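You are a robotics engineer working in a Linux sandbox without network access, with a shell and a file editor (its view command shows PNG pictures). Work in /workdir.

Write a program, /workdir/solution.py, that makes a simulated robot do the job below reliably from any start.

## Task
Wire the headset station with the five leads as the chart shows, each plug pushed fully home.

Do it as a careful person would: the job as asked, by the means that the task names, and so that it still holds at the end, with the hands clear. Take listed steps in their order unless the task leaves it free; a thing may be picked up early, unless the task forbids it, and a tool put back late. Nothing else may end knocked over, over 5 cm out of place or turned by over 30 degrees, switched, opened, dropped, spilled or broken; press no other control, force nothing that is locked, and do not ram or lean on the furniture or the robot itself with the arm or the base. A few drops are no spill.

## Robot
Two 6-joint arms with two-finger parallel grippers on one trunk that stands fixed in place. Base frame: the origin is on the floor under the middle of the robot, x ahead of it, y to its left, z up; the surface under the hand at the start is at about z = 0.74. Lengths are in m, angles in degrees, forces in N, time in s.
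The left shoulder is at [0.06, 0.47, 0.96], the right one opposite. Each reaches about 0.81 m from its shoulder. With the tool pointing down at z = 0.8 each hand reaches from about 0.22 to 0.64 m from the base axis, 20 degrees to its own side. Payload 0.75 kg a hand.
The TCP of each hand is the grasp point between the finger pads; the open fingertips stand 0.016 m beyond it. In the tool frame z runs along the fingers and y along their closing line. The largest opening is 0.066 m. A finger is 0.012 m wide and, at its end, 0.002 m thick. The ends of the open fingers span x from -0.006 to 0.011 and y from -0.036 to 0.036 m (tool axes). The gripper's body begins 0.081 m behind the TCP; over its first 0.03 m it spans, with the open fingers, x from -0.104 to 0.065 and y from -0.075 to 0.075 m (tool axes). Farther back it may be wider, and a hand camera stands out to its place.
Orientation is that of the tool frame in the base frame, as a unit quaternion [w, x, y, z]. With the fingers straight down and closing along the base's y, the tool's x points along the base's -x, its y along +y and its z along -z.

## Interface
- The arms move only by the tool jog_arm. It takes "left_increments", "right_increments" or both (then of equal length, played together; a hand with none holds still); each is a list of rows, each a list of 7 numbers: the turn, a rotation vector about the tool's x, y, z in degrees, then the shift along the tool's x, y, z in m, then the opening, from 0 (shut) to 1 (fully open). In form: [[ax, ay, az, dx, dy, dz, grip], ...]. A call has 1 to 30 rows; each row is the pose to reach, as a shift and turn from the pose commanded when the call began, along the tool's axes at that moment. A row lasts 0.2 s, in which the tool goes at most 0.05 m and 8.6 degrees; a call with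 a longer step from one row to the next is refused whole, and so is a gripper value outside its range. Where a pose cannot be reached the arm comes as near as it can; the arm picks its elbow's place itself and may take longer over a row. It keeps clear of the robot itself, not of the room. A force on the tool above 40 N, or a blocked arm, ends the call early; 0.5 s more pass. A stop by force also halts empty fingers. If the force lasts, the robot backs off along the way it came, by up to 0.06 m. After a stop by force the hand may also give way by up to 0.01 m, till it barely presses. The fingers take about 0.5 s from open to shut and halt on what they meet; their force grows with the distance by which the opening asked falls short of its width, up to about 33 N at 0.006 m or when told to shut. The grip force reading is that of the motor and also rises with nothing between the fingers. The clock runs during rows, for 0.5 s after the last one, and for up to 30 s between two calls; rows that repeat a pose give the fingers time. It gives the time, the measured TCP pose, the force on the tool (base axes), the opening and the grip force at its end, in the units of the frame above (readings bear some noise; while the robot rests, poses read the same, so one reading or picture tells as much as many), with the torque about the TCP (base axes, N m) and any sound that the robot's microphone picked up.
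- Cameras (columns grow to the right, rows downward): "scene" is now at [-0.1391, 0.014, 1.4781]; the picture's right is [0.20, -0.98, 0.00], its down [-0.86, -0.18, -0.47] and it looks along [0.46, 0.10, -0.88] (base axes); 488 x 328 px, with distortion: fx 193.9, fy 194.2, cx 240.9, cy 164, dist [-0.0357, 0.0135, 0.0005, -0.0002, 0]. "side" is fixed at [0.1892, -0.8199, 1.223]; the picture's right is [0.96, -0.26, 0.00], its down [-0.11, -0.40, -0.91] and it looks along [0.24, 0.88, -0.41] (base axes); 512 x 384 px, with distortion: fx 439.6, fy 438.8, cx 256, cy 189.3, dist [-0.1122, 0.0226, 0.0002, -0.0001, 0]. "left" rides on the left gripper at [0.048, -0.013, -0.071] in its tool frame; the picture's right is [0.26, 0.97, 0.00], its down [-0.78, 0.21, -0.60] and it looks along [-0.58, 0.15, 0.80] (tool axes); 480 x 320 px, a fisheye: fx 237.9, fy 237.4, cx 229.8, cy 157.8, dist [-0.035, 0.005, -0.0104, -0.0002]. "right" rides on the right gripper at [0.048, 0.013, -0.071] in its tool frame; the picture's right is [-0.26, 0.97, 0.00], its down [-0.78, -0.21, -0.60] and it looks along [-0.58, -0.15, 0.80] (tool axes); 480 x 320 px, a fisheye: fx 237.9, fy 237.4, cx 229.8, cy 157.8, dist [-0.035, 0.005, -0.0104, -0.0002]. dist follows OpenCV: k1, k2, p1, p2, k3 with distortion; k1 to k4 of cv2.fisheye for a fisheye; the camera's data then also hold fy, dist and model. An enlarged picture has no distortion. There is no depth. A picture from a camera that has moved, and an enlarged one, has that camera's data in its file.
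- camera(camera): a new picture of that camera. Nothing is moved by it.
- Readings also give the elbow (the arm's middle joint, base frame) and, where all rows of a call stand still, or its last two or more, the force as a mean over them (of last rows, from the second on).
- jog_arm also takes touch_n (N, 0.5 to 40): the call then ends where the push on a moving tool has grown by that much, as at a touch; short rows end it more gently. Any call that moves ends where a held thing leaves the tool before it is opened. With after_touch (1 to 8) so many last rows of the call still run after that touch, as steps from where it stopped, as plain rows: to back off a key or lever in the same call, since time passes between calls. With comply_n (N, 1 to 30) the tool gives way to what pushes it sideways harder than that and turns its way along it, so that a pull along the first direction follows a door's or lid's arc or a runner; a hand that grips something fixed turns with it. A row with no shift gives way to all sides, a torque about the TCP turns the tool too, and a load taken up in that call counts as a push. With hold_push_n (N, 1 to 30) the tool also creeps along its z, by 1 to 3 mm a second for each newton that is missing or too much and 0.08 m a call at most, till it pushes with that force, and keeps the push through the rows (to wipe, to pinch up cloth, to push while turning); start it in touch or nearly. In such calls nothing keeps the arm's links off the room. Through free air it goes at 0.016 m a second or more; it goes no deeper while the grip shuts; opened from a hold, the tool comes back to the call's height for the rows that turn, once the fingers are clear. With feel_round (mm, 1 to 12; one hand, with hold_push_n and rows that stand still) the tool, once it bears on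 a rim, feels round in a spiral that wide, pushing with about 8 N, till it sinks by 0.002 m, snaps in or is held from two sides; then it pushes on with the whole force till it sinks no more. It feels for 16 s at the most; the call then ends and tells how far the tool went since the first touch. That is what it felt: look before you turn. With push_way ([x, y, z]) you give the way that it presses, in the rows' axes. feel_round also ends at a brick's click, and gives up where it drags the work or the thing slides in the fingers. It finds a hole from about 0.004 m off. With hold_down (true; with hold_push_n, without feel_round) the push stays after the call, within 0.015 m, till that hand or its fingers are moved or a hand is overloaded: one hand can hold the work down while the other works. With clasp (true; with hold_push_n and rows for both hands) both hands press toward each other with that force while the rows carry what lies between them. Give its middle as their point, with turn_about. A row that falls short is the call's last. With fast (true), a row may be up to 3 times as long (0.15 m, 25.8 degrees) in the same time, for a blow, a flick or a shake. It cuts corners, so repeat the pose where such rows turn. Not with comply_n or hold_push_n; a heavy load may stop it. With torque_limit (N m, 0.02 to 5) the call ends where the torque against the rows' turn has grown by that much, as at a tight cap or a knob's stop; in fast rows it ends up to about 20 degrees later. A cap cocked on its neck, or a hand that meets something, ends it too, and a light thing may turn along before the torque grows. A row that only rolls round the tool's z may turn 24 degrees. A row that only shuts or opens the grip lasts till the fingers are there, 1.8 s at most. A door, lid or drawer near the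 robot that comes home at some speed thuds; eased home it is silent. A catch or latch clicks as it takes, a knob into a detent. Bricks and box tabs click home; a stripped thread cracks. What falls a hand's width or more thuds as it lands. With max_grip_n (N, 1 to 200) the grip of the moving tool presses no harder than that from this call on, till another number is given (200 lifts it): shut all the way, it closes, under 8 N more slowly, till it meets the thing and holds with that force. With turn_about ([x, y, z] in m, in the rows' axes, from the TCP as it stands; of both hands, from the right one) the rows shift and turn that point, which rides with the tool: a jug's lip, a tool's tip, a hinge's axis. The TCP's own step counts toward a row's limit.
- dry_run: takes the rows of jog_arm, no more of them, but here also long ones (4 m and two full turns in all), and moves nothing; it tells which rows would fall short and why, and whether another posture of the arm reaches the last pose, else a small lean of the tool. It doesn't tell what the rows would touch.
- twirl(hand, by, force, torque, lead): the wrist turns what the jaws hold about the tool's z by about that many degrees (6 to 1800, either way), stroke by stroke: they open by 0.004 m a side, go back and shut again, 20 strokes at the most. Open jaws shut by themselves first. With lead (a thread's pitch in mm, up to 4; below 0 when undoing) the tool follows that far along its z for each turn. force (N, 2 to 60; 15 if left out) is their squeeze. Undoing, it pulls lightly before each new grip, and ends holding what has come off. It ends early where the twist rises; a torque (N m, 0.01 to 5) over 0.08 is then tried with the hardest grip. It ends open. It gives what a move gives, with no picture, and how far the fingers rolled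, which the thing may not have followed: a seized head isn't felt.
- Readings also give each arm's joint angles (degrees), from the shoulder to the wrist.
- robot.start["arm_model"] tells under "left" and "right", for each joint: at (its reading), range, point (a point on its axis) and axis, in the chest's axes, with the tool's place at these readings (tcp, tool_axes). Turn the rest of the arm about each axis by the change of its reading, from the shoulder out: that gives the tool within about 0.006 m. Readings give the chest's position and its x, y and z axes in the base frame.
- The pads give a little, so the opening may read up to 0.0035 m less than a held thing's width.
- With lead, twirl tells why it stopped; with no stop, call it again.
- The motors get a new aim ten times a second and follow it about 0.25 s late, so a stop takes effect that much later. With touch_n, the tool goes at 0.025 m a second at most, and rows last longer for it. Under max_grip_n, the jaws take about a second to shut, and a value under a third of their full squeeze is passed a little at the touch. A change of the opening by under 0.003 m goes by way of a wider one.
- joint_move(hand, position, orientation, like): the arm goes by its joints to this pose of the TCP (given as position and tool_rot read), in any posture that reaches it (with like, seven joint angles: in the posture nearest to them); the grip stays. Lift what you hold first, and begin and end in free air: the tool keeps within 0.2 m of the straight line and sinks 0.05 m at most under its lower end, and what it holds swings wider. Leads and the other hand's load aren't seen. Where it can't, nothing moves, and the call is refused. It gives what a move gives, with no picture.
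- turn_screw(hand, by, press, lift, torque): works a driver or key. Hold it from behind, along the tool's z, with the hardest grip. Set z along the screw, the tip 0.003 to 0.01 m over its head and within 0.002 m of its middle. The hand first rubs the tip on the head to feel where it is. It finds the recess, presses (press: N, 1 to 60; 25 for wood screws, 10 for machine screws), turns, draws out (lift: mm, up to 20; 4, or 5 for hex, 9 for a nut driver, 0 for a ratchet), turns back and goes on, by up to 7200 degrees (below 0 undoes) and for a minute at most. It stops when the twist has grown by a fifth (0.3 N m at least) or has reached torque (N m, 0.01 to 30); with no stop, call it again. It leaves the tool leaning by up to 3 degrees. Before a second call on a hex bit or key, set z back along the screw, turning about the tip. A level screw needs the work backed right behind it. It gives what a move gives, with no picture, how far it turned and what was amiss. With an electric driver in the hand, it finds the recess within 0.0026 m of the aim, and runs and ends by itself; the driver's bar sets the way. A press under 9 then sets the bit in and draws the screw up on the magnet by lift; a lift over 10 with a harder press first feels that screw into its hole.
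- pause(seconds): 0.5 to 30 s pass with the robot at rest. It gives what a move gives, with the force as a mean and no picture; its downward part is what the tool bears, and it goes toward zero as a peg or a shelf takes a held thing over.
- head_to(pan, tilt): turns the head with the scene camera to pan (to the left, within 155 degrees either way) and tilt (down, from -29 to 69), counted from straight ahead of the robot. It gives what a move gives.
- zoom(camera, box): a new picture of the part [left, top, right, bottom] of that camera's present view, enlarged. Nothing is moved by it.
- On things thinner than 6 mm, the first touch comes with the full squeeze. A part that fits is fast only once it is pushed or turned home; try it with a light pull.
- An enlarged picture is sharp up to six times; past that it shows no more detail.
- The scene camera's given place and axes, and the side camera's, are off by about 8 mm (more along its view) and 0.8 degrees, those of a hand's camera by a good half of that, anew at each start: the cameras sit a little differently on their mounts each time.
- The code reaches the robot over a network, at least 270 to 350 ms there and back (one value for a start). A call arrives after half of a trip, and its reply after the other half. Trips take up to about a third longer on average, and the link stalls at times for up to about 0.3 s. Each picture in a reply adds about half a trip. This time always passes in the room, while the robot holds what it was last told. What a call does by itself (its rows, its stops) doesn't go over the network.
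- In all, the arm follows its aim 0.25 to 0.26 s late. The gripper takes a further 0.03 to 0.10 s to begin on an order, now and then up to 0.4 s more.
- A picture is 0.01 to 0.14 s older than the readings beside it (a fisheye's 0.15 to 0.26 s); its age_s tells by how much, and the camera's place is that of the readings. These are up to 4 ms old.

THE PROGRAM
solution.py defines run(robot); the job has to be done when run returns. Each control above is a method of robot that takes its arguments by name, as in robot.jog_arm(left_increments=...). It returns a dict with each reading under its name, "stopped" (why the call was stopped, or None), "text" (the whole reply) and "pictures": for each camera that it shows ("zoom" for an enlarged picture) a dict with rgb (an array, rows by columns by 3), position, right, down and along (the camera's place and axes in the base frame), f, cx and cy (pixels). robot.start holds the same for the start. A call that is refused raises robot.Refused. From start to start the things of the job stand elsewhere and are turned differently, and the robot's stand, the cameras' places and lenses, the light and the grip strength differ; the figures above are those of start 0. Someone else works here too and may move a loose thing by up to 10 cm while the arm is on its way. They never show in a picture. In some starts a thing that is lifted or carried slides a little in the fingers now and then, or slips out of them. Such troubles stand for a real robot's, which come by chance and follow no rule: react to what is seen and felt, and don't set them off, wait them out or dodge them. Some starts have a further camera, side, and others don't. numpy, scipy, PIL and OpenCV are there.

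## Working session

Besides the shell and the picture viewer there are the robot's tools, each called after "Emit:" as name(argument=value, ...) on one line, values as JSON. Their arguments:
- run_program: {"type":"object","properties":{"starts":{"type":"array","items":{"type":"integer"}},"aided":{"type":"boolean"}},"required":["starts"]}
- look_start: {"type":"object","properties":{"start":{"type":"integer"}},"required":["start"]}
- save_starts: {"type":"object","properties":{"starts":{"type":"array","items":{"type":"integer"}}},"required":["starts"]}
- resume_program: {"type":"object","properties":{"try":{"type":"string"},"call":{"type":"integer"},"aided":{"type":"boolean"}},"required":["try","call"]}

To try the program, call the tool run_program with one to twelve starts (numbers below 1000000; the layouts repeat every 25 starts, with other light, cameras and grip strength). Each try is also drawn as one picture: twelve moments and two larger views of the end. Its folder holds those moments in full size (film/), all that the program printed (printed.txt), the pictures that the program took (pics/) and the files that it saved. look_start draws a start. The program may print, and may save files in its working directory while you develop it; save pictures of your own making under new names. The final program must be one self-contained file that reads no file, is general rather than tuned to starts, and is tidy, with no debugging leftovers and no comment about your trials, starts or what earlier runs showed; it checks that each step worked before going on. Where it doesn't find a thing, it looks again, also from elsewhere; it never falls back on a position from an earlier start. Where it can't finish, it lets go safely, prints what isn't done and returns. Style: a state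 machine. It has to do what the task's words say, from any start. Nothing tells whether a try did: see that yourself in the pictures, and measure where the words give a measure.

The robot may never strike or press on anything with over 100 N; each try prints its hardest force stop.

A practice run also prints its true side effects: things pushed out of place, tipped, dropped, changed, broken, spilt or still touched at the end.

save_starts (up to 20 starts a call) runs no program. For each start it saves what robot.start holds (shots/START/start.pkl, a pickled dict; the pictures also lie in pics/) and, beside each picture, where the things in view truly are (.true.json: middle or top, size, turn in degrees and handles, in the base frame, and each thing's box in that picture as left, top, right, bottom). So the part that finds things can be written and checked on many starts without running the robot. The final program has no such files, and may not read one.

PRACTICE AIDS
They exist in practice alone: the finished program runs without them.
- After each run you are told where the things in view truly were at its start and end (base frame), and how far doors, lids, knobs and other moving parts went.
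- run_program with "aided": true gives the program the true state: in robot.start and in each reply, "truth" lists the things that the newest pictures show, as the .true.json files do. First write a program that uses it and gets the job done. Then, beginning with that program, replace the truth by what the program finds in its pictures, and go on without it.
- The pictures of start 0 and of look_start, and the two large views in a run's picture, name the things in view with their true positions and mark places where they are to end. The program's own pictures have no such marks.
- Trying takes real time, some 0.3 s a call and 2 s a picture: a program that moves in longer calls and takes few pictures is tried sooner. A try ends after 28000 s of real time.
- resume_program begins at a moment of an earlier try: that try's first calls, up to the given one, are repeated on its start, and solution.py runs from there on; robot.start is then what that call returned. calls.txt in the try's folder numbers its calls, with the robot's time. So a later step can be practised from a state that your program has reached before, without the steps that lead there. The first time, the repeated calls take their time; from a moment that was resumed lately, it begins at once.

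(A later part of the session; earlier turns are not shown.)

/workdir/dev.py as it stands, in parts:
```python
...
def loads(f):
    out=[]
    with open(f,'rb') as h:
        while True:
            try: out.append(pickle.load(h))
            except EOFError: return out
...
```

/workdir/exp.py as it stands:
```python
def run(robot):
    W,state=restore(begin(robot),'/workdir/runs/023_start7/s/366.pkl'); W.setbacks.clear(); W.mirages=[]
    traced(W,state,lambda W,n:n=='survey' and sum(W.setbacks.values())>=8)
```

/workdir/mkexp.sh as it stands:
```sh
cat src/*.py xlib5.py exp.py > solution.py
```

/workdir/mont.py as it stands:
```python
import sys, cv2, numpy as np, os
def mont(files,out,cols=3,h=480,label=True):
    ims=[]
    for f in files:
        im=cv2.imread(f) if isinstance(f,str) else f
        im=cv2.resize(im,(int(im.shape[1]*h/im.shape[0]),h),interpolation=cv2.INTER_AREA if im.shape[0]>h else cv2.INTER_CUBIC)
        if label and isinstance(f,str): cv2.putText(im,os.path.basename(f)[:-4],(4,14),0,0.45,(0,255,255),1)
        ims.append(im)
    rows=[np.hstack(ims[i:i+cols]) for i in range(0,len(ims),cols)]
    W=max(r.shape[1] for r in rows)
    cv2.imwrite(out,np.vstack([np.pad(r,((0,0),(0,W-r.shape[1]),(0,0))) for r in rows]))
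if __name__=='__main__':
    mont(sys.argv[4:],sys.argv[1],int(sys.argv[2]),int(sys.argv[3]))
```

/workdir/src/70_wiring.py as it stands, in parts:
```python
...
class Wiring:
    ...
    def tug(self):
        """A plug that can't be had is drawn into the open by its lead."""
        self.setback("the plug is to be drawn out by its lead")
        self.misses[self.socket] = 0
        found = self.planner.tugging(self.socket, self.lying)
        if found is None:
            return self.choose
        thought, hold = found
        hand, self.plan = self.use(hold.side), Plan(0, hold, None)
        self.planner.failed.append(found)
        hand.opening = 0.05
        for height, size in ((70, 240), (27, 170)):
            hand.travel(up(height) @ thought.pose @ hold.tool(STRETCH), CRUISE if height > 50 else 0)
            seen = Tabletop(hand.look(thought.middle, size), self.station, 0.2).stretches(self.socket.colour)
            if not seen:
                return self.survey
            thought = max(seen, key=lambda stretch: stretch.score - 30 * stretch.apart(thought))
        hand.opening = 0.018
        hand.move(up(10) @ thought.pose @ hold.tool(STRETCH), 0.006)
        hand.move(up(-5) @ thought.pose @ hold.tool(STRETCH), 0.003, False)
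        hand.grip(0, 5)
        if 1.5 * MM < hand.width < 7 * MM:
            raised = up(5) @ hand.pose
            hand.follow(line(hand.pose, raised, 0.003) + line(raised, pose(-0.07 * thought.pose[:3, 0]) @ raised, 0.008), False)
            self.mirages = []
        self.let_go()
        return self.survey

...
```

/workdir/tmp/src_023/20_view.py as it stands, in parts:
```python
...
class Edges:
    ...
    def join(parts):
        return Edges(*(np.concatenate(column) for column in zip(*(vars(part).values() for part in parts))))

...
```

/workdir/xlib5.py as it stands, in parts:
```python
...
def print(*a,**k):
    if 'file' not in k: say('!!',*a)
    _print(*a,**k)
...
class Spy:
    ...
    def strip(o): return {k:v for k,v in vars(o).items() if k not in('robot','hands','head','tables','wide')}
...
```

```bash
cd /workdir && sed -i 's/if 1.5 \* MM < hand.width < 7 \* MM:/if 0.8 * MM < hand.width < 7 * MM:/' src/70_wiring.py && sed -i 's/>=10)/>=14)/' exp_std.py && cp exp_std.py exp.py && sh mkexp.sh
cat summ.py
```

```text
import sys,re,glob
for d in sorted(sum([glob.glob(f'runs/{a}*') for a in sys.argv[1:] if a[0]!='-'],[])):
    L=open(d+'/out.txt').read().split('\n'); print('==',d); cur=''; out=[]
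    for l in L:
        m=re.match(r'\[(\d+) t(\d+) r(\d+)\] (\w+) ?(.*)',l)
        if m:
            c,t,r,s,i=m.groups()
            if s=='grasp':
                if cur: out.append(cur)
                i=re.sub(r"Hold\(side='(.)\w+', tilt=(\S+), back=(\S+)\)",r'\1 \2 \3',i).replace(' lead,','').replace('spot None ','').replace(' computer','').replace(' unit','').replace('power supply','psu')
                i=re.sub(r'(\d)\.\d*([ \]])',lambda m:m[1]+m[2],i.split('cost')[1][5:]).join([i.split('cost')[0]+i.split('cost')[1][:5],''])
                cur=f'{c}: {re.sub(" +"," ",i)} |'
            elif s in('push','put_down','give_back','search','release','take_out'): cur+=' '+{'push':'p','put_down':'down','release':'OK'}.get(s,s)
        elif l.startswith('     held') and 'OK' not in l: cur+=' x'
        elif l.startswith('     gap '): w=l.split(); cur+=f' g#{w[1]}:{w[3]}:'+(w[-1] if w[-1]=='None' else '%.1f'%float(w[-1]))
        elif l.startswith('!!'): cur+='\n    '+l.replace(' lead,','')
        elif l.startswith('   >>'): cur+=' '+('STOP' if 'force' in l else 'REACH' if 'reach' in l else '')+''.join(w.upper() for w in re.findall('pop|thud|click|crack',l))
        elif l.startswith(('END','logfail')): cur+='\n'+l
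    out.append(cur)
    for o in out:
        if '-b' not in sys.argv or not re.search(r'\| +(p +OK|down)$',o): print(re.sub(' +',' ',o))
```

Emit:
run_program(starts=[4,8,9,10,11,12,13,15], aided=true)

```text
start 4: the program ran to its end; ended at 1714 s after 630 calls; force stops 0; side effects: none; picture: runs/025_start4/film.png
truly, at the start (base frame, m): white lead middle [0.349, -0.076, 0.742]; white plug middle [0.446, -0.071, 0.744], turned -91.0 degrees; white plug middle [0.449, -0.119, 0.745], turned -91.0 degrees; red lead middle [0.348, -0.361, 0.743]; red plug middle [0.421, -0.286, 0.746], turned -57.0 degrees; red plug middle [0.447, -0.326, 0.746], turned -57.0 degrees; black lead middle [0.28, 0.17, 0.743]; black plug middle [0.398, 0.154, 0.745], turned -110.0 degrees; black plug middle [0.382, 0.108, 0.745], turned -110.0 degrees; blue lead middle [0.286, 0.298, 0.743]; blue plug middle [0.384, 0.337, 0.745], turned -82.0 degrees; blue plug middle [0.391, 0.289, 0.745], turned -82.0 degrees; yellow lead middle [0.28, -0.192, 0.743]; yellow plug middle [0.355, -0.119, 0.746], turned -59.0 degrees; yellow plug middle [0.38, -0.16, 0.746], turned -59.0 degrees; wiring chart middle [0.758, -0.103, 0.873], turned -87.0 degrees
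truly, at the end (base frame, m): white lead middle [0.44, 0.331, 0.756]; white plug middle [0.469, 0.355, 0.77], turned -90.0 degrees; white plug middle [0.469, 0.242, 0.768], turned -92.0 degrees; red lead middle [0.37, 0.139, 0.757]; red plug middle [0.469, 0.189, 0.769], turned -90.0 degrees; red plug middle [0.469, 0.09, 0.769], turned -91.0 degrees; black lead middle [0.332, -0.017, 0.75]; black plug middle [0.468, 0.039, 0.768], turned -87.0 degrees; black plug middle [0.403, -0.138, 0.746], turned -121.0 degrees; blue lead middle [0.369, -0.059, 0.754]; blue plug middle [0.469, -0.011, 0.768], turned -88.0 degrees; blue plug middle [0.469, -0.108, 0.768], turned -90.0 degrees; yellow lead middle [0.373, -0.274, 0.755]; yellow plug middle [0.472, -0.213, 0.768], turned -87.0 degrees; yellow plug middle [0.472, -0.33, 0.768], turned -89.0 degrees
white lead, charger INPUT: no such plug where it seemed to lie
yellow lead, mini computer LAN: the plug has swivelled in the fingers
blue lead, link unit USB: the plug is not fully home
black lead, mini computer VIDEO: the plug is not in its socket
black lead, mini computer VIDEO: no such plug where it seemed to lie
black lead, mini computer VIDEO: no such plug where it seemed to lie
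black lead, mini computer VIDEO: no such plug where it seemed to lie
black lead, mini computer VIDEO: the plug is to be drawn out by its lead
black lead, mini computer VIDEO: no such plug where it seemed to lie
black lead, mini computer VIDEO: no such plug where it seemed to lie
black lead, mini computer VIDEO: the plug is to be drawn out by its lead
black lead, mini computer VIDEO: no plug to be had in the views so far
black lead, mini computer VIDEO: no such plug where it seemed to lie
black lead, mini computer VIDEO: the plug is to be drawn out by its lead

start 8: the program ran to its end; ended at 1094 s after 430 calls; force stops 0; side effects: none; picture: runs/025_start8/film.png
truly, at the start (base frame, m): white lead middle [0.41, 0.105, 0.742]; white plug middle [0.504, 0.155, 0.744], turned -98.0 degrees; white plug middle [0.5, 0.107, 0.745], turned -98.0 degrees; red lead middle [0.316, -0.254, 0.743]; red plug middle [0.421, -0.268, 0.746], turned -111.0 degrees; red plug middle [0.404, -0.313, 0.746], turned -111.0 degrees; black lead middle [0.269, 0.186, 0.743]; black plug middle [0.388, 0.17, 0.745], turned -109.0 degrees; black plug middle [0.372, 0.125, 0.745], turned -109.0 degrees; blue lead middle [0.402, 0.274, 0.743]; blue plug middle [0.503, 0.244, 0.745], turned -119.0 degrees; blue plug middle [0.479, 0.202, 0.745], turned -119.0 degrees; yellow lead middle [0.285, -0.054, 0.743]; yellow plug middle [0.389, -0.033, 0.746], turned -92.0 degrees; yellow plug middle [0.387, -0.081, 0.746], turned -92.0 degrees
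truly, at the end (base frame, m): white lead middle [0.426, 0.277, 0.757]; white plug middle [0.518, 0.354, 0.768], turned -89.0 degrees; white plug middle [0.518, 0.241, 0.769], turned -91.0 degrees; red lead middle [0.42, 0.139, 0.757]; red plug middle [0.52, 0.189, 0.769], turned -89.0 degrees; red plug middle [0.52, 0.09, 0.769], turned -89.0 degrees; black lead middle [0.412, -0.061, 0.755]; black plug middle [0.518, 0.039, 0.768], turned -88.0 degrees; black plug middle [0.518, -0.16, 0.768], turned -91.0 degrees; blue lead middle [0.418, -0.058, 0.757]; blue plug middle [0.518, -0.01, 0.769], turned -90.0 degrees; blue plug middle [0.517, -0.108, 0.769], turned -90.0 degrees; yellow lead middle [0.423, -0.27, 0.756]; yellow plug middle [0.522, -0.212, 0.769], turned -90.0 degrees; yellow plug middle [0.522, -0.33, 0.768], turned -90.0 degrees

start 9: the program ran to its end; ended at 1051 s after 402 calls; force stops 0; side effects: none; picture: runs/025_start9/film.png
truly, at the start (base frame, m): white lead middle [0.342, 0.017, 0.743]; white plug middle [0.422, 0.082, 0.744], turned -64.0 degrees; white plug middle [0.446, 0.04, 0.745], turned -64.0 degrees; red lead middle [0.271, -0.308, 0.743]; red plug middle [0.347, -0.235, 0.746], turned -60.0 degrees; red plug middle [0.371, -0.277, 0.746], turned -60.0 degrees; black lead middle [0.283, 0.223, 0.743]; black plug middle [0.4, 0.203, 0.745], turned -111.0 degrees; black plug middle [0.383, 0.158, 0.745], turned -111.0 degrees; blue lead middle [0.27, 0.335, 0.743]; blue plug middle [0.37, 0.367, 0.745], turned -85.0 degrees; blue plug middle [0.374, 0.319, 0.745], turned -85.0 degrees; yellow lead middle [0.282, -0.141, 0.743]; yellow plug middle [0.362, -0.073, 0.746], turned -63.0 degrees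; yellow plug middle [0.384, -0.116, 0.746], turned -63.0 degrees
truly, at the end (base frame, m): white lead middle [0.371, 0.296, 0.756]; white plug middle [0.469, 0.354, 0.768], turned -88.0 degrees; white plug middle [0.469, 0.241, 0.769], turned -89.0 degrees; red lead middle [0.378, 0.139, 0.758]; red plug middle [0.47, 0.09, 0.769], turned -90.0 degrees; red plug middle [0.469, 0.189, 0.769], turned -89.0 degrees; black lead middle [0.363, -0.059, 0.755]; black plug middle [0.469, 0.04, 0.768], turned -89.0 degrees; black plug middle [0.469, -0.16, 0.768], turned -90.0 degrees; blue lead middle [0.369, -0.059, 0.756]; blue plug middle [0.469, -0.01, 0.768], turned -89.0 degrees; blue plug middle [0.469, -0.108, 0.769], turned -90.0 degrees; yellow lead middle [0.373, -0.272, 0.756]; yellow plug middle [0.472, -0.212, 0.768], turned -90.0 degrees; yellow plug middle [0.472, -0.33, 0.768], turned -90.0 degrees

start 10: the program ran to its end; ended at 1131 s after 430 calls; force stops 0; side effects: none; picture: runs/025_start10/film.png
truly, at the start (base frame, m): white lead middle [0.393, 0.033, 0.743]; white plug middle [0.486, -0.011, 0.744], turned -129.0 degrees; white plug middle [0.458, -0.05, 0.745], turned -129.0 degrees; red lead middle [0.268, -0.185, 0.743]; red plug middle [0.372, -0.174, 0.746], turned -97.0 degrees; red plug middle [0.366, -0.222, 0.746], turned -97.0 degrees; black lead middle [0.336, 0.14, 0.743]; black plug middle [0.452, 0.109, 0.745], turned -117.0 degrees; black plug middle [0.43, 0.066, 0.745], turned -117.0 degrees; blue lead middle [0.364, 0.288, 0.743]; blue plug middle [0.46, 0.331, 0.745], turned -79.0 degrees; blue plug middle [0.469, 0.284, 0.745], turned -79.0 degrees; yellow lead middle [0.384,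 -0.174, 0.745]; yellow plug middle [0.468, -0.112, 0.746], turned -63.0 degrees; yellow plug middle [0.489, -0.155, 0.746], turned -63.0 degrees
truly, at the end (base frame, m): white lead middle [0.421, 0.248, 0.756]; white plug middle [0.519, 0.305, 0.768], turned -88.0 degrees; white plug middle [0.518, 0.191, 0.769], turned -91.0 degrees; red lead middle [0.429, 0.093, 0.758]; red plug middle [0.52, 0.041, 0.769], turned -94.0 degrees; red plug middle [0.52, 0.139, 0.768], turned -90.0 degrees; black lead middle [0.429, -0.106, 0.755]; black plug middle [0.518, -0.207, 0.768], turned -97.0 degrees; black plug middle [0.518, -0.011, 0.769], turned -88.0 degrees; blue lead middle [0.427, -0.109, 0.759]; blue plug middle [0.518, -0.157, 0.768], turned -93.0 degrees; blue plug middle [0.519, -0.06, 0.768], turned -90.0 degrees; yellow lead middle [0.424, -0.319, 0.755]; yellow plug middle [0.522, -0.262, 0.768], turned -90.0 degrees; yellow plug middle [0.523, -0.38, 0.768], turned -90.0 degrees
black lead, link unit VIDEO: the plug is no longer to be seen
black lead, link unit VIDEO: the plug is no longer to be seen

start 11: the program ran to its end; ended at 1175 s after 450 calls; force stops 0; side effects: none; picture: runs/025_start11/film.png
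truly, at the start (base frame, m): white lead middle [0.308, -0.042, 0.743]; white plug middle [0.396, 0.005, 0.744], turned -73.0 degrees; white plug middle [0.408, -0.018, 0.746], turned -58.0 degrees; red lead middle [0.376, -0.404, 0.743]; red plug middle [0.456, -0.336, 0.746], turned -63.0 degrees; red plug middle [0.478, -0.379, 0.746], turned -63.0 degrees; black lead middle [0.38, 0.137, 0.743]; black plug middle [0.48, 0.202, 0.745], turned -69.0 degrees; black plug middle [0.497, 0.157, 0.745], turned -69.0 degrees; blue lead middle [0.4, 0.29, 0.743]; blue plug middle [0.504, 0.301, 0.745], turned -97.0 degrees; blue plug middle [0.498, 0.253, 0.745], turned -97.0 degrees; yellow lead middle [0.398, -0.092, 0.745]; yellow plug middle [0.496, -0.126, 0.746], turned -121.0 degrees; yellow plug middle [0.473, -0.168, 0.746], turned -123.0 degrees
truly, at the end (base frame, m): white lead middle [0.434, 0.256, 0.761]; white plug middle [0.518, 0.302, 0.768], turned 98.0 degrees; white plug middle [0.519, 0.192, 0.768], turned 89.0 degrees; red lead middle [0.42, 0.091, 0.756]; red plug middle [0.52, 0.139, 0.768], turned -90.0 degrees; red plug middle [0.519, 0.041, 0.768], turned -92.0 degrees; black lead middle [0.412, -0.106, 0.755]; black plug middle [0.519, -0.01, 0.769], turned -89.0 degrees; black plug middle [0.518, -0.208, 0.768], turned -95.0 degrees; blue lead middle [0.418, -0.108, 0.757]; blue plug middle [0.518, -0.061, 0.769], turned -89.0 degrees; blue plug middle [0.517, -0.158, 0.768], turned -91.0 degrees; yellow lead middle [0.424, -0.316, 0.754]; yellow plug middle [0.523, -0.262, 0.768], turned -90.0 degrees; yellow plug middle [0.522, -0.379, 0.768], turned -93.0 degrees
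white lead, charger INPUT: no such plug where it seemed to lie

start 12: the program ran to its end; ended at 1017 s after 394 calls; force stops 0; side effects: none; picture: runs/025_start12/film.png
truly, at the start (base frame, m): white lead middle [0.279, 0.017, 0.743]; white plug middle [0.355, 0.085, 0.744], turned -62.0 degrees; white plug middle [0.381, 0.045, 0.745], turned -62.0 degrees; red lead middle [0.308, -0.301, 0.743]; red plug middle [0.389, -0.234, 0.746], turned -64.0 degrees; red plug middle [0.41, -0.277, 0.746], turned -64.0 degrees; black lead middle [0.305, 0.121, 0.743]; black plug middle [0.41, 0.178, 0.745], turned -73.0 degrees; black plug middle [0.424, 0.132, 0.745], turned -73.0 degrees; blue lead middle [0.344, 0.332, 0.743]; blue plug middle [0.449, 0.342, 0.745], turned -98.0 degrees; blue plug middle [0.443, 0.295, 0.745], turned -98.0 degrees; yellow lead middle [0.312, -0.096, 0.743]; yellow plug middle [0.414, -0.072, 0.746], turned -90.0 degrees; yellow plug middle [0.414, -0.12, 0.746], turned -90.0 degrees; wiring chart middle [0.725, 0.056, 0.873], turned -86.0 degrees
truly, at the end (base frame, m): white lead middle [0.371, 0.298, 0.756]; white plug middle [0.469, 0.354, 0.768], turned -87.0 degrees; white plug middle [0.468, 0.241, 0.768], turned -91.0 degrees; red lead middle [0.378, 0.14, 0.758]; red plug middle [0.47, 0.09, 0.769], turned -90.0 degrees; red plug middle [0.469, 0.189, 0.768], turned -90.0 degrees; black lead middle [0.363, -0.06, 0.755]; black plug middle [0.468, 0.039, 0.768], turned -89.0 degrees; black plug middle [0.469, -0.16, 0.769], turned -90.0 degrees; blue lead middle [0.369, -0.058, 0.756]; blue plug middle [0.469, -0.01, 0.769], turned -90.0 degrees; blue plug middle [0.469, -0.108,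 0.768], turned -90.0 degrees; yellow lead middle [0.374, -0.272, 0.755]; yellow plug middle [0.473, -0.212, 0.768], turned -89.0 degrees; yellow plug middle [0.473, -0.33, 0.768], turned -89.0 degrees

start 13: the program ran to its end; ended at 1298 s after 501 calls; force stops 0; side effects: none; picture: runs/025_start13/film.png
truly, at the start (base frame, m): white lead middle [0.357, 0.001, 0.743]; white plug middle [0.456, 0.026, 0.744], turned -89.0 degrees; white plug middle [0.46, -0.022, 0.745], turned -89.0 degrees; red lead middle [0.369, -0.298, 0.743]; red plug middle [0.469, -0.266, 0.746], turned -85.0 degrees; red plug middle [0.473, -0.314, 0.746], turned -85.0 degrees; black lead middle [0.355, 0.107, 0.743]; black plug middle [0.469, 0.142, 0.745], turned -85.0 degrees; black plug middle [0.474, 0.094, 0.745], turned -85.0 degrees; blue lead middle [0.417, 0.403, 0.743]; blue plug middle [0.512, 0.358, 0.745], turned -129.0 degrees; blue plug middle [0.483, 0.32, 0.745], turned -128.0 degrees; yellow lead middle [0.381, -0.14, 0.743]; yellow plug middle [0.463, -0.074, 0.746], turned -64.0 degrees; yellow plug middle [0.483, -0.117, 0.746], turned -64.0 degrees; wiring chart middle [0.791, -0.006, 0.873], turned -90.0 degrees
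truly, at the end (base frame, m): white lead middle [0.42, 0.294, 0.755]; white plug middle [0.519, 0.353, 0.768], turned -83.0 degrees; white plug middle [0.518, 0.241, 0.768], turned -91.0 degrees; red lead middle [0.429, 0.14, 0.759]; red plug middle [0.52, 0.09, 0.769], turned -91.0 degrees; red plug middle [0.52, 0.189, 0.769], turned -89.0 degrees; black lead middle [0.429, -0.061, 0.754]; black plug middle [0.519, -0.16, 0.768], turned -91.0 degrees; black plug middle [0.518, 0.038, 0.768], turned -85.0 degrees; blue lead middle [0.428, -0.06, 0.759]; blue plug middle [0.519, -0.108, 0.768], turned -90.0 degrees; blue plug middle [0.519, -0.01, 0.769], turned -90.0 degrees; yellow lead middle [0.423, -0.271, 0.756]; yellow plug middle [0.522, -0.212, 0.769], turned -90.0 degrees; yellow plug middle [0.522, -0.33, 0.768], turned -90.0 degrees
black lead, mini computer VIDEO: the plug has swivelled in the fingers
blue lead, link unit USB: the plug is no longer to be seen

start 15: the program ran to its end; ended at 1299 s after 471 calls; force stops 0; side effects: none; picture: runs/025_start15/film.png
truly, at the start (base frame, m): white lead middle [0.353, -0.061, 0.743]; white plug middle [0.447, -0.021, 0.744], turned -80.0 degrees; white plug middle [0.458, -0.068, 0.745], turned -80.0 degrees; red lead middle [0.377, -0.298, 0.743]; red plug middle [0.482, -0.304, 0.746], turned -107.0 degrees; red plug middle [0.468, -0.35, 0.746], turned -107.0 degrees; black lead middle [0.336, 0.097, 0.743]; black plug middle [0.435, 0.164, 0.745], turned -68.0 degrees; black plug middle [0.453, 0.119, 0.745], turned -68.0 degrees; blue lead middle [0.345, 0.344, 0.743]; blue plug middle [0.447, 0.32, 0.745], turned -117.0 degrees; blue plug middle [0.425, 0.277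, 0.745], turned -117.0 degrees; yellow lead middle [0.381, -0.209, 0.743]; yellow plug middle [0.454, -0.134, 0.746], turned -57.0 degrees; yellow plug middle [0.48, -0.174, 0.746], turned -57.0 degrees
truly, at the end (base frame, m): white lead middle [0.488, 0.281, 0.755]; white plug middle [0.519, 0.306, 0.77], turned -90.0 degrees; white plug middle [0.518, 0.193, 0.768], turned -96.0 degrees; red lead middle [0.42, 0.092, 0.757]; red plug middle [0.52, 0.139, 0.769], turned -90.0 degrees; red plug middle [0.519, 0.041, 0.769], turned -92.0 degrees; black lead middle [0.412, -0.107, 0.754]; black plug middle [0.519, -0.01, 0.768], turned -90.0 degrees; black plug middle [0.518, -0.208, 0.768], turned -94.0 degrees; blue lead middle [0.428, -0.111, 0.757]; blue plug middle [0.519, -0.158, 0.768], turned -90.0 degrees; blue plug middle [0.518, -0.06, 0.769], turned -89.0 degrees; yellow lead middle [0.424, -0.321, 0.755]; yellow plug middle [0.523, -0.262, 0.768], turned -90.0 degrees; yellow plug middle [0.523, -0.38, 0.768], turned -90.0 degrees
white lead, charger INPUT: the plug is no longer to be seen
white lead, charger INPUT: no such plug where it seemed to lie
```

```bash
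cd /workdir && python3 summ.py 025_start4 | cut -c1-230; python3 summ.py 025_start8 025_start9 025_start1 -b | cut -c1-230
```

```text
== runs/025_start4
26: blue link USB l 3 0.55 1.71 spot [405 395] lying [405 337 744] 10 WAY white | down
41: blue mini USB l 3 0.55 2.10 spot [405 440] lying [419 289 735] -2 WAY white | down
56: white charger INPUT r 24 0.55 1.73 spot [405 65] lying [463 -84 739] -7 | down
 !! white charger INPUT: no such plug where it seemed to lie
79: white psu USB r 21 0.55 1.92 spot [330 65] lying [ 463 -132 741] -13 | down
97: white psu USB l 18 0.55 0.83 lying [328 89 744] 44 | p OK
126: white charger INPUT l 15 0.55 1.31 lying [331 78 743] -82 | p OK
152: red link DC r 6 1.65 1.80 spot [ 405 -430] lying [ 465 -326 748] 25 WAY yellow | down
167: red psu DC r 3 0.55 1.32 spot [ 405 -400] lying [ 422 -304 747] 11 WAY yellow | down
184: yellow router LAN r 12 0.55 0.73 lying [ 395 -163 744] 24 | p OK
211: yellow mini LAN r 15 0.55 0.42 lying [ 362 -132 747] 65 |
 !! yellow mini computer LAN: the plug has swivelled in the fingers give_back down
232: yellow mini LAN r 12 0.75 0.76 lying [ 397 -128 746 ] 58 | p OK
257: black mini VIDEO l 12 1.65 2.18 spot [390 -70] lying [398 103 745] -25 | down
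274: black mini VIDEO r 21 0.75 1.33 lying [389 -78 740] -44 | p p OK
309: black link VIDEO l 21 0.55 0.93 lying [389 101 737] 61 | p OK
338: red psu DC r 3 1.65 2.28 spot [345 65] lying [ 404 -401 747] -22 | down
355: red psu DC l 21 0.55 0.72 lying [332 67 746] 55 | p OK
384: red link DC l 18 0.75 0.97 lying [294 -40 748] -86 | p OK
409: blue mini USB l 30 0.55 2.32 spot [405 -85] lying [406 437 746] 33 | down
427: blue link USB l 33 0.55 1.00 lying [350 223 742] 58 | p OK
454: blue mini USB r 21 0.55 0.98 lying [ 422 -106 738] -32 | p OK g#128:0.85:-0.9 g#129:0.92:-0.0 g#130:0.88:0.3 g#131:0.96:-0.1 g#132:0.88:-0.6 g#133:0.89:2.1 g#134:0.88:1.8 g#135:0.89:2.5 take_out
 !! blue link unit USB: the plug is not fully home POP p OK g#139:0.85:-0.8 g#140:0.92:-0.0 g#141:0.86:0.3 g#142:0.97:0.1 g#143:0.83:-0.4 g#144:0.86:2.6 g#145:0.83:2.4 g#146:0.92:0.4 g#147:0.83:0.1 g#148:0.51:None g#149:0.54:None 
 !! black mini computer VIDEO: the plug is not in its socket g#151:0.95:1.5 g#152:0.91:1.0
 !! black mini computer VIDEO: no such plug where it seemed to lie
 !! black mini computer VIDEO: no such plug where it seemed to lie
 !! black mini computer VIDEO: no such plug where it seemed to lie
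 !! black mini computer VIDEO: the plug is to be drawn out by its lead
 !! black mini computer VIDEO: no such plug where it seemed to lie
 !! black mini computer VIDEO: no such plug where it seemed to lie
 !! black mini computer VIDEO: the plug is to be drawn out by its lead search
 !! black mini computer VIDEO: no plug to be had in the views so far
 !! black mini computer VIDEO: no such plug where it seemed to lie
 !! black mini computer VIDEO: the plug is to be drawn out by its lead POP
END 630 1714.2 1518.215722322464
== runs/025_start10
224: black link VIDEO r 39 0.55 0.94 lying [403 -38 739] 81 |
 !! black link unit VIDEO: the plug is no longer to be seen
233: black link VIDEO r 42 0.36 2.27 lying [406 -37 738] 81 |
 !! black link unit VIDEO: the plug is no longer to be seen
379: blue link USB r 27 0.55 1.50 lying [356 -24 735] 107 | p OK g#111:0.96:-0.1 g#112:0.95:0.7 g#113:0.96:-0.7 g#114:0.40:None g#115:0.97:-0.4 g#116:0.86:-0.6 g#117:0.88:1.2 g#118:0.91:1.0 g#119:0.51:None g#120:0.52:None g#121:0.
END 430 1130.5 1014.1576054096222
== runs/025_start11
334: white charger INPUT r 6 0.55 1.71 spot [330 50] lying [ 348 -167 743] 56 | down
 !! white charger INPUT: no such plug where it seemed to lie
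373: white psu USB l 21 0.75 0.11 lying [359 108 743] 19 | x p OK
399: white charger INPUT l 18 0.55 1.29 lying [364 26 741] -73 | p OK g#111:0.34:None g#112:0.28:None g#113:0.24:None g#114:0.96:-0.3 g#115:0.96:-0.4 g#116:0.96:0.6 g#117:0.86:-0.9 g#118:0.95:0.0 g#119:0.95:1.3 g#120:0.30:None g#1
END 450 1174.4 1121.9121417999268
== runs/025_start12
345: red link DC l 21 0.55 1.19 lying [324 51 746] -103 | p OK g#99:0.96:0.0 g#100:0.95:0.3 g#101:0.95:0.4 g#102:0.97:-0.9 g#103:0.81:-0.2 g#104:0.94:2.0 g#105:0.95:-0.4 g#106:0.95:-0.2 g#107:0.75:-0.8 g#108:0.96:0.3 g#109:0.96:-0
END 394 1016.7 959.1914556026459
== runs/025_start13
197: black link VIDEO l 30 0.55 -0.12 lying [456 122 740] 44 | p p OK
237: black mini VIDEO r 9 0.75 0.52 lying [416 -96 742] -78 | p p p p
 !! black mini computer VIDEO: the plug has swivelled in the fingers give_back down
439: blue link USB r 39 0.55 1.55 lying [339 36 741 ] 117 |
 !! blue link unit USB: the plug is no longer to be seen
448: blue link USB r 27 0.75 1.94 lying [339 37 739] 117 | p OK g#123:0.20:None g#124:0.20:None g#125:0.35:None g#126:0.95:0.8 g#127:0.96:-0.3 g#128:0.52:None g#129:0.97:-0.8 g#130:0.37:None g#131:0.46:None g#132:0.50:None g#133:0
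END 501 1298.0 1144.844927072525
== runs/025_start15
73: white charger INPUT l 3 0.75 2.38 lying [308 109 745] -63 |
 !! white charger INPUT: the plug is no longer to be seen
 !! white charger INPUT: no such plug where it seemed to lie
426: blue link USB r 24 0.55 0.96 lying [363 -22 738] 109 | p OK g#124:0.84:-0.8 g#125:0.27:None g#126:0.90:0.5 g#127:0.95:-0.5 g#128:0.96:0.6 g#129:0.81:-0.7 g#130:0.95:-0.0 g#131:0.95:-0.1 g#132:0.85:0.7 g#133:0.94:0.6 g#134:0.9
END 471 1299.0 1156.895030260086
== runs/025_start8
385: red link DC l 21 0.75 1.16 lying [351 -32 745] -93 | p OK g#107:0.93:0.8 g#108:0.94:0.1 g#109:0.97:-0.9 g#110:0.97:-0.8 g#111:0.81:-0.5 g#112:0.95:0.2 g#113:0.95:0.5 g#114:0.83:0.7 g#115:0.94:0.5 g#116:0.95:0.6
END 430 1093.7 1011.9429249763489
== runs/025_start9
162: blue mini USB r 21 0.75 0.97 lying [ 347 -105 741] -60 | p p OK
197: white charger INPUT l 15 0.55 0.07 lying [440 87 744] 26 | x p OK
362: red link DC l 21 0.75 0.74 lying [320 42 747 ] -106 | p OK g#101:0.88:0.9 g#102:0.92:-0.6 g#103:0.76:0.4 g#104:0.97:-0.8 g#105:0.76:-1.0 g#106:0.89:-0.2 g#107:0.73:-0.4 g#108:0.85:-0.5 g#109:0.93:1.2 g#110:0.89:-0.1
END 402 1051.1 982.9518880844116
```

```bash
cd /workdir && ls runs/025_start4/v | grep survey.jpg | tr '\n' ' '
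```

```text
009_s_survey.jpg 010_s_survey.jpg 013_s_survey.jpg 014_s_survey.jpg 017_s_survey.jpg 018_s_survey.jpg 021_s_survey.jpg 022_s_survey.jpg 025_s_survey.jpg 026_s_survey.jpg 029_s_survey.jpg 030_s_survey.jpg 036_s_survey.jpg 037_s_survey.jpg 044_s_survey.jpg 045_s_survey.jpg 048_s_survey.jpg 049_s_survey.jpg 052_s_survey.jpg 053_s_survey.jpg 059_s_survey.jpg 060_s_survey.jpg 065_s_survey.jpg 066_s_survey.jpg 072_s_survey.jpg 073_s_survey.jpg 076_s_survey.jpg 077_s_survey.jpg 085_s_survey.jpg 086_s_survey.jpg 092_s_survey.jpg 093_s_survey.jpg 096_s_survey.jpg 097_s_survey.jpg 103_s_survey.jpg 104_s_survey.jpg 110_s_survey.jpg 111_s_survey.jpg 114_s_survey.jpg 115_s_survey.jpg 121_s_survey.jpg 122_s_survey.jpg 153_s_survey.jpg 154_s_survey.jpg 157_s_survey.jpg 158_s_survey.jpg 161_s_survey.jpg 162_s_survey.jpg 164_s_survey.jpg 165_s_survey.jpg 168_s_survey.jpg 169_s_survey.jpg 171_s_survey.jpg 172_s_survey.jpg 174_s_survey.jpg 175_s_survey.jpg 178_s_survey.jpg 179_s_survey.jpg 188_s_survey.jpg 189_s_survey.jpg 
```

```bash
cd /workdir && d=runs/025_start4/v; python3 mont.py tmp/m1.png 4 380 $d/133_*_o.jpg $d/135_*_o.jpg $d/144_*_o.jpg $d/146_*_o.jpg $d/148_*_o.jpg $d/149_*_o.jpg $d/150_*.jpg $d/151_*_o.jpg; grep -n "gap 1[345]\|face 1[345]" runs/025_start4/out.txt | cut -c1-190; python3 - <<'E'
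import sys; sys.path.insert(0,'/workdir')
from dev import *
for n in (133,144,148):
  for f in glob.glob(f'/workdir/runs/025_start4/v/{n}_*.pkl'):
    t=loads(f)[0][3]; print(n,[(x['name'],x['centre'],x['yaw'],x['tilt']) for x in t if 'plug' in x['name']])
E
```

```text
567:     face 130 power supply DC 1.00 405 d [-0.8 -0.5 -0.4 -0.1 -0.1 -0.1] sg [0.9 0.3 0.9 0.7 1.1 0.7] at [485.7 186.3 769.8  -0.1  -0.1  -0.5]
568:     gap 130 barrel 0.88 107 [-0.3  0.3  0.2 -0.2 -0.3  0. ] 0.31279199512875
570:     face 131 link unit DC 1.00 429 d [0.1 0.4 0.4 0.3 0.6 0.3] sg [0.5 0.1 0.4 0.5 1.  0.5] at [484.2  86.9 769.2   0.3   0.6  -0.4]
571:     gap 131 barrel 0.96 118 [ 0.1  0.2  0.3 -0.2 -0.7 -0.7] -0.11441864848010797
573:     face 132 link unit VIDEO 1.00 744 d [-0.5 -0.1 -1.1  0.   0.7 -0.3] sg [0.2 0.  0.1 0.1 0.8 0.1] at [483.5  36.9 768.3   0.1   0.7  -0.8]
574:     gap 132 HDMI 0.88 150 [ 0.6  0.3  0.6 -0.1 -2.   2. ] -0.5698440428416746
576:     face 133 link unit USB 0.57 357 d [  7.4 -10.7  -4.   -1.7  -0.5  -2.8] sg [0.8 0.1 0.6 0.7 2.1 0.7] at [490.4 -23.7 764.5  -1.7  -0.5  -3.7]
577:     gap 133 USB-A 0.89 127 [-2.1  0.5 -1.1  0.6  3.3 -1.7] 2.0696686217847176
578:     face 134 link unit USB 0.72 405 d [-1.8  0.6 -0.1 -0.5 -0.3 -1.4] sg [0.7 0.1 0.5 0.7 2.  0.8] at [488.5 -21.7 764.1  -0.5  -0.3  -3.6]
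579:     gap 134 USB-A 0.88 118 [-1.8  0.5 -1.1 -0.   2.8 -1.7] 1.832018415329123
580:     face 135 link unit USB 0.60 362 d [ 4.7 -1.1  1.1 -0.5  1.1 -1.8] sg [1.2 0.3 0.8 0.7 2.1 0.8] at [493.1 -22.8 765.1  -0.4   1.1  -4.6]
581:     gap 135 USB-A 0.89 117 [-2.5 -0.  -0.6  0.7  2.1 -0.9] 2.483498193501896
585:     face 136 link unit USB 1.00 204 d [-2.6 -1.7 -2.   1.5 -0.2 -2. ] sg [1.  0.2 0.6 0.8 3.4 1. ] at [490.7 -24.2 763.3   1.5  -0.3  -5.6]
589:     face 137 link unit USB 1.00 314 d [-1.3 -4.2 -0.4  0.4  0.2 -0. ] sg [0.7 0.2 0.3 0.4 1.4 1.7] at [489.1 -28.7 762.9   0.4   0.1  -4.3]
591:     face 138 link unit USB 0.98 224 d [ 0.5  1.1 -0.1  0.3  0.1 -0. ] sg [1.  0.2 0.4 0.6 2.2 2.3] at [489.7 -27.6 762.7   0.3   0.1  -4.2]
601:     face 139 charger INPUT 1.00 317 d [-0.3  0.1  0.2 -0.2 -0.8 -0.1] sg [0.6 0.3 0.6 1.2 1.4 1.1] at [489.1 354.1 771.9  -0.2  -0.8  -0.2]
602:     gap 139 USB-C 0.85 101 [ 0.8 -0.  -0.4 -0.8  1.5 -0.2] -0.8225899493556205
604:     face 140 power supply USB 1.00 405 d [ 0.5  0.7  0.4  0.  -0.3  0. ] sg [0.5 0.1 0.4 0.7 1.  0.7] at [486.5 238.9 770.2  -0.   -0.3  -0.4]
605:     gap 140 USB-A 0.92 140 [ 0.   0.4 -0.1 -0.1  1.  -1.5] -0.014886111219497566
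607:     face 141 power supply DC 1.00 405 d [-0.4 -0.8 -0.4 -0.1  0.  -0.1] sg [0.9 0.3 0.9 0.7 1.1 0.7] at [485.5 186.3 769.6  -0.1   0.   -0.5]
608:     gap 141 barrel 0.86 106 [-0.3  0.3  0.1 -0.2 -0.3  0.1] 0.2949503576533813
610:     face 142 link unit DC 0.87 446 d [-13.4  14.4   6.1   0.    0.4   3.6] sg [0.3 0.1 0.2 0.3 1.  0.3] at [484.7  87.1 768.8   0.    0.4  -0.6]
611:     gap 142 barrel 0.97 141 [-0.1  0.1  0.4  0.2 -0.8 -0.9] 0.06570794947950709
613:     face 143 link unit VIDEO 1.00 629 d [ 0.5 -0.6 -0.2 -0.1  0.6  0.4] sg [0.3 0.  0.1 0.2 0.9 0.2] at [484.3  36.6 768.7  -0.1   0.6  -0.8]
614:     gap 143 HDMI 0.83 142 [ 0.4  0.2  0.7  0.3 -2.4  2.9] -0.40906547182162356
616:     face 144 link unit USB 0.57 311 d [ 6.7 -8.9 -4.  -0.8 -1.  -3.1] sg [0.9 0.2 0.6 0.7 2.6 0.8] at [490.4 -22.2 764.7  -0.8  -1.   -3.9]
617:     gap 144 USB-A 0.86 126 [-2.6  0.6 -1.1 -0.8  3.1  0.5] 2.633038361962006
618:     face 145 link unit USB 0.73 375 d [-2.3  0.2 -0.7 -0.3 -0.3 -1.4] sg [0.8 0.1 0.5 0.7 2.3 0.8] at [488.  -21.6 763.9  -0.3  -0.3  -3.7]
619:     gap 145 USB-A 0.83 111 [-2.4  0.6 -1.  -0.5  2.8  0.2] 2.428373719282076
620:     face 146 link unit USB 0.93 459 d [ 3.4 -1.7 -0.4  1.2  1.2 -3.2] sg [0.9 0.3 0.7 0.5 1.4 0.7] at [491.2 -23.4 763.5   1.3   1.1  -6.1]
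621:     gap 146 USB-A 0.92 119 [-0.4  0.  -0.2 -0.9  0.4  2.6] 0.39119646540024255
623:     face 147 mini computer USB 1.00 604 d [ 0.9  4.  -0.5  0.9 -0.6 -0.9] sg [0.4 0.1 0.4 0.4 0.9 0.4] at [ 490.7 -120.6  765.1    0.9   -0.6   -6.9]
624:     gap 147 USB-A 0.83 126 [-0.1  0.1 -0.4 -0.2  1.4  0.3] 0.11341304344794634
626:     face 148 mini computer VIDEO 0.87 617 d [ 5.9 -1.1  1.1  0.4 -0.7 -0.6] sg [0.3 0.  0.1 0.1 1.  0.1] at [ 490.  -174.4  766.     0.4   -0.7   -7.2]
627:     gap 148 HDMI 0.51 81 [-0.  -0.6  0.9 -1.1 -2.4 -4.5] None
628:     face 149 mini computer VIDEO 1.00 716 d [-2.3 -0.4 -0.2  0.1 -0.5  0.1] sg [0.3 0.  0.1 0.1 1.1 0.1] at [ 487.4 -174.7  765.6    0.1   -0.5   -7.1]
629:     gap 149 HDMI 0.54 82 [ 0.1 -0.6  0.7  1.  -2.5 -3.8] None
630:     face 150 mini computer VIDEO 0.92 802 d [ 5.5 -0.2  0.7  0.2 -0.4 -0.2] sg [0.3 0.  0.1 0.1 1.  0.1] at [ 492.7 -175.6  766.2    0.2   -0.4   -7.3]
631:     gap 150 HDMI 0.38 56 [ 0.4 -0.1  0.4 -0.1 -1.1 -1.2] None
634:     face 151 mini computer LAN 0.77 274 d [ 3.8  0.9  0.4  0.2 -0.5 -0.2] sg [0.7 0.1 0.5 0.6 2.  0.6] at [ 489.9 -226.6  766.6    0.1   -0.5   -7.5]
635:     gap 151 RJ45 0.95 134 [-1.5 -0.2  0.3  0.5 -0.5  3.7] 1.4800337616888704
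637:     face 152 router LAN 1.00 215 d [ 1.7  4.8  1.   0.7 -0.8 -0.7] sg [0.8 0.4 0.7 1.5 2.1 1.6] at [ 488.7 -339.2  770.7    0.7   -0.9   -7.2]
638:     gap 152 RJ45 0.91 127 [-1.  -0.1 -0.2  0.5  0.8  0.8] 0.9527808764367707
645:     face 155 mini computer VIDEO 0.83 403 d [-7.  -5.  -1.3 -0.7 -0.3 -0.1] sg [0.8 0.2 0.4 0.5 1.9 0.9] at [ 488.9 -179.3  765.3   -0.8   -0.3   -7.6]
133 [('white plug', [0.469, 0.355, 0.77], -90.0, 84), ('white plug', [0.469, 0.242, 0.768], -92.0, 89), ('red plug', [0.469, 0.189, 0.769], -90.0, 89), ('red plug', [0.469, 0.09, 0.769], -91.0, 87), ('black plug', [0.468, 0.039, 0.769], -88.0, 88), ('black plug', [0.468, -0.159, 0.768], -94.0, 90), ('blue plug', [0.469, -0.01, 0.768], -90.0, 89), ('blue plug', [0.469, -0.108, 0.768], -89.0, 89), ('yellow plug', [0.472, -0.213, 0.768], -87.0, 90), ('yellow plug', [0.472, -0.33, 0.768], -89.0, 90)]
144 [('white plug', [0.469, 0.355, 0.77], -90.0, 84), ('white plug', [0.469, 0.242, 0.768], -92.0, 89), ('red plug', [0.469, 0.189, 0.769], -90.0, 89), ('red plug', [0.469, 0.09, 0.769], -91.0, 87), ('black plug', [0.468, 0.039, 0.768], -87.0, 89), ('black plug', [0.468, -0.159, 0.768], -94.0, 90), ('blue plug', [0.469, -0.011, 0.768], -88.0, 90), ('blue plug', [0.469, -0.108, 0.768], -90.0, 90), ('yellow plug', [0.472, -0.213, 0.768], -87.0, 90), ('yellow plug', [0.472, -0.33, 0.768], -89.0, 90)]
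148 [('white plug', [0.469, 0.355, 0.77], -90.0, 84), ('white plug', [0.469, 0.242, 0.768], -92.0, 89), ('red plug', [0.469, 0.189, 0.769], -90.0, 89), ('red plug', [0.469, 0.09, 0.769], -91.0, 87), ('black plug', [0.468, 0.039, 0.768], -87.0, 89), ('black plug', [0.468, -0.159, 0.768], -94.0, 90), ('blue plug', [0.469, -0.011, 0.768], -88.0, 90), ('blue plug', [0.469, -0.108, 0.768], -90.0, 90), ('yellow plug', [0.472, -0.213, 0.768], -87.0, 90), ('yellow plug', [0.472, -0.33, 0.768], -89.0, 90)]
```

View /workdir/tmp/m1.png

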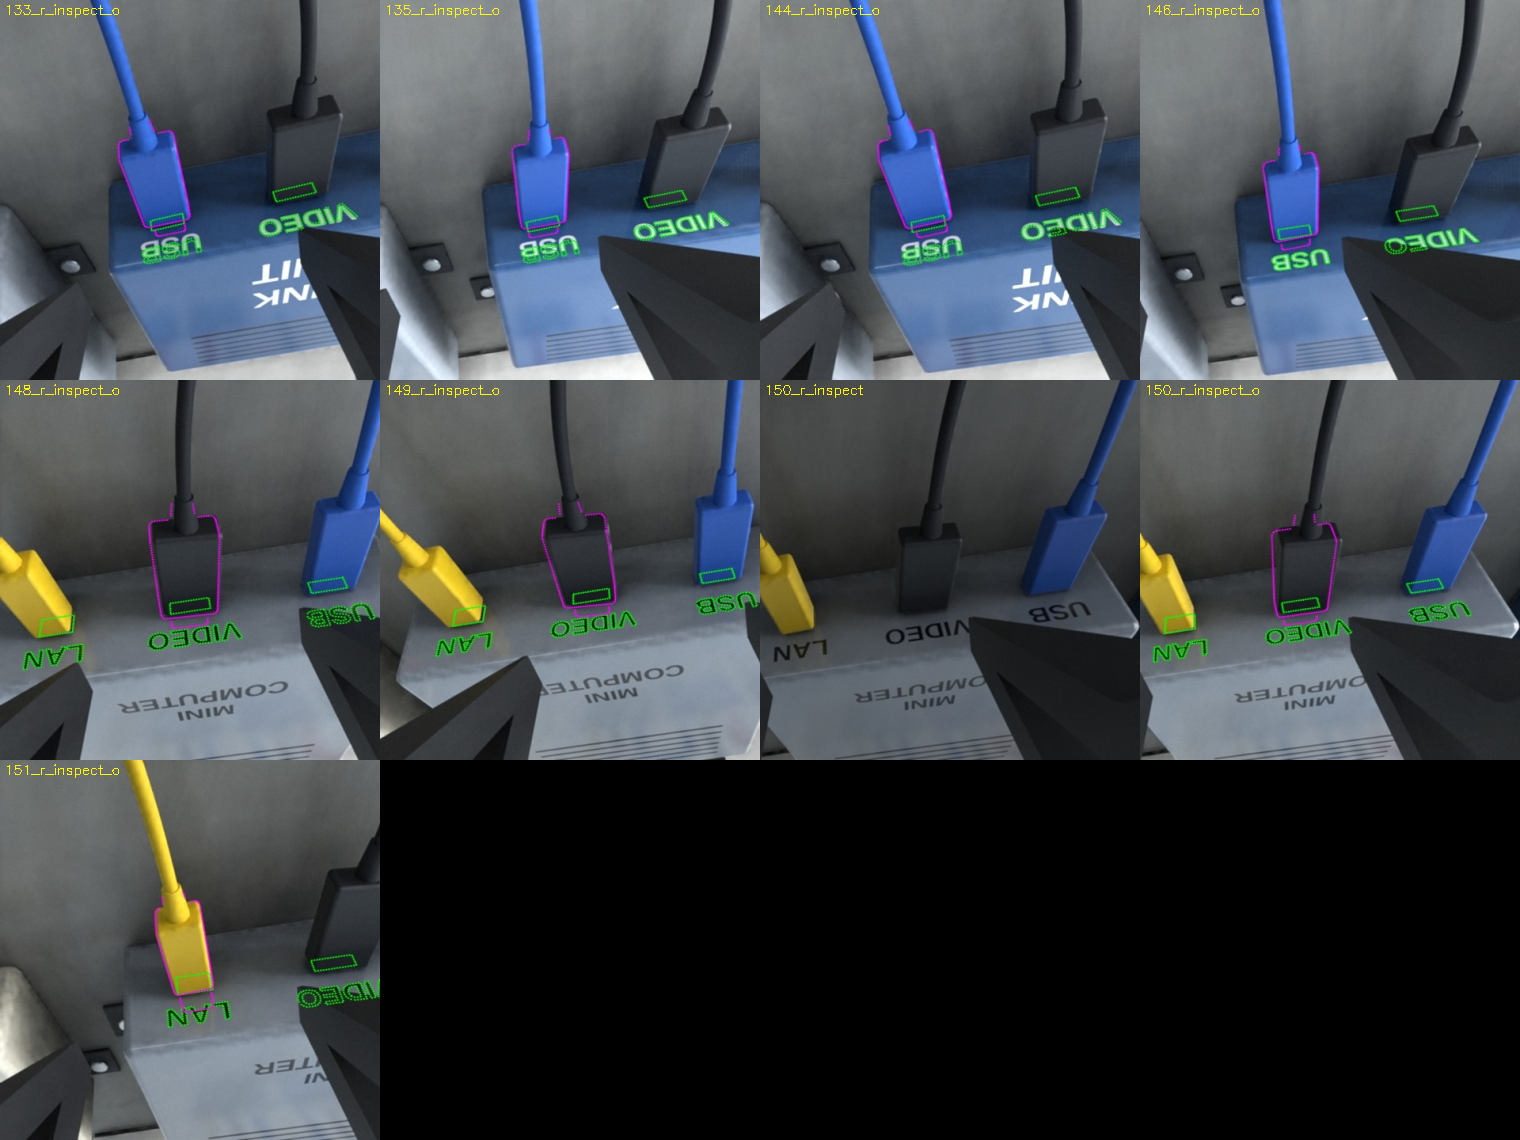

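```bash
cd /workdir && cat > tmp/yaw.py <<'E'
import re,glob,sys,numpy as np
for d in sorted(sum([glob.glob(f'runs/{a}*') for a in sys.argv[1:]],[])):
    side={int(f.split('/')[-1][:3]):f.split('/')[-1][4] for f in glob.glob(d+'/v/*.pkl')}
    H={'l':[],'r':[]}; st=''; P=[]; last=None; n=0
    for l in open(d+'/out.txt'):
        m=re.match(r'\[\d+ t\d+ r\d+\] (\w+)',l)
        if m:
            st=m[1]
            if st=='push': n+=1
            if st in('release','give_back') and n: P.append('%s%+.0f:%d%s'%(*last,n,'' if st=='release' else 'X')); n=0
        if l.startswith('     face'):
            k=int(l.split()[1]); h=float(l.rsplit('[',1)[1].strip(' ]\n').split()[-1]); last=(side[k],h)
            if st in('sight_socket','find_devices'): H[side[k]].append(h)
    print(d[5:],*['%s %+.1f±%.1f'%(s,np.median(v),np.std(v)) for s,v in H.items()],' '.join(P))
E
python3 tmp/yaw.py 023 025
```

```text
023_start1 l +0.6±0.3 r +1.6±0.2 r+2:1 r+2:1 l+1:1 l+2:1 l+0:1 l+0:1 l+0:1 r+2:1 l+0:1 l+1:1
023_start14 l -1.0±0.4 r -4.2±3.2 r-7:2 r-4:1 r-6:1 r-2:2 r-7:1 r-3:1 l-1:1 l-1:1 l-1:1 l-3:1
023_start2 l -5.3±1.5 r -2.6±0.7 r-3:1 r-3:1 r-3:1 r-2:1 l-6:1X l-3:1 l-6:1 l-4:1 r-2:1
023_start7 l +5.7±2.2 r +4.7±0.2 r+4:1 r+5:1 r+5:1 r+5:1 l+6:1 l+3:1 r+5:1 l+3:1 r+5:1
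025_start10 l +3.5±0.6 r -1.5±0.4 l+4:1 l+3:1 r-2:1 r-2:1 r-2:1 r-2:1 l+3:1 l-1:1 r-1:1 r-1:1
025_start11 l +0.8±0.3 r -1.0±0.2 l+0:1 l-1:1 r-1:1 r-1:1 r-1:1 r-1:1 r-1:1 r-1:1 l+1:1 l+1:1
025_start12 l +0.7±0.2 r -4.6±0.4 r-4:1 r-4:1 l+0:1 r-4:1 l+1:1 l+0:1 l+1:1 r-4:1 l+0:1 l+1:1
025_start13 l +1.9±0.2 r +2.7±0.1 l+2:1 l+2:1 r+3:1 r+3:1 l+2:2 r+2:4X r+3:1 l+2:1 l+2:1 r+3:1 r+2:1
025_start15 l +0.1±0.4 r -2.3±0.4 l+0:1 l-0:1 r-2:1 r-2:1 r-2:1 r-2:1 l+0:1 l-2:1 r-2:1 r-2:1
025_start4 l -0.2±0.3 r -6.7±1.5 l-0:1 l-0:1 r-6:1 r-4:1 r-6:2 l-1:1 l-0:1 l-1:1 l-1:1 r-6:1 r-4:1
025_start8 l -2.3±0.3 r +3.3±0.3 r+4:1 r+3:1 l-2:1 r+3:1 l-2:1 r+3:1 l-3:1 l-2:1 l-2:1 l-2:1
025_start9 l -0.2±0.4 r -1.4±0.2 r-1:1 r-1:1 l-0:1 r-2:2 l-1:1 l+0:1 l-0:1 r-2:1 l+0:1 l-0:1
```

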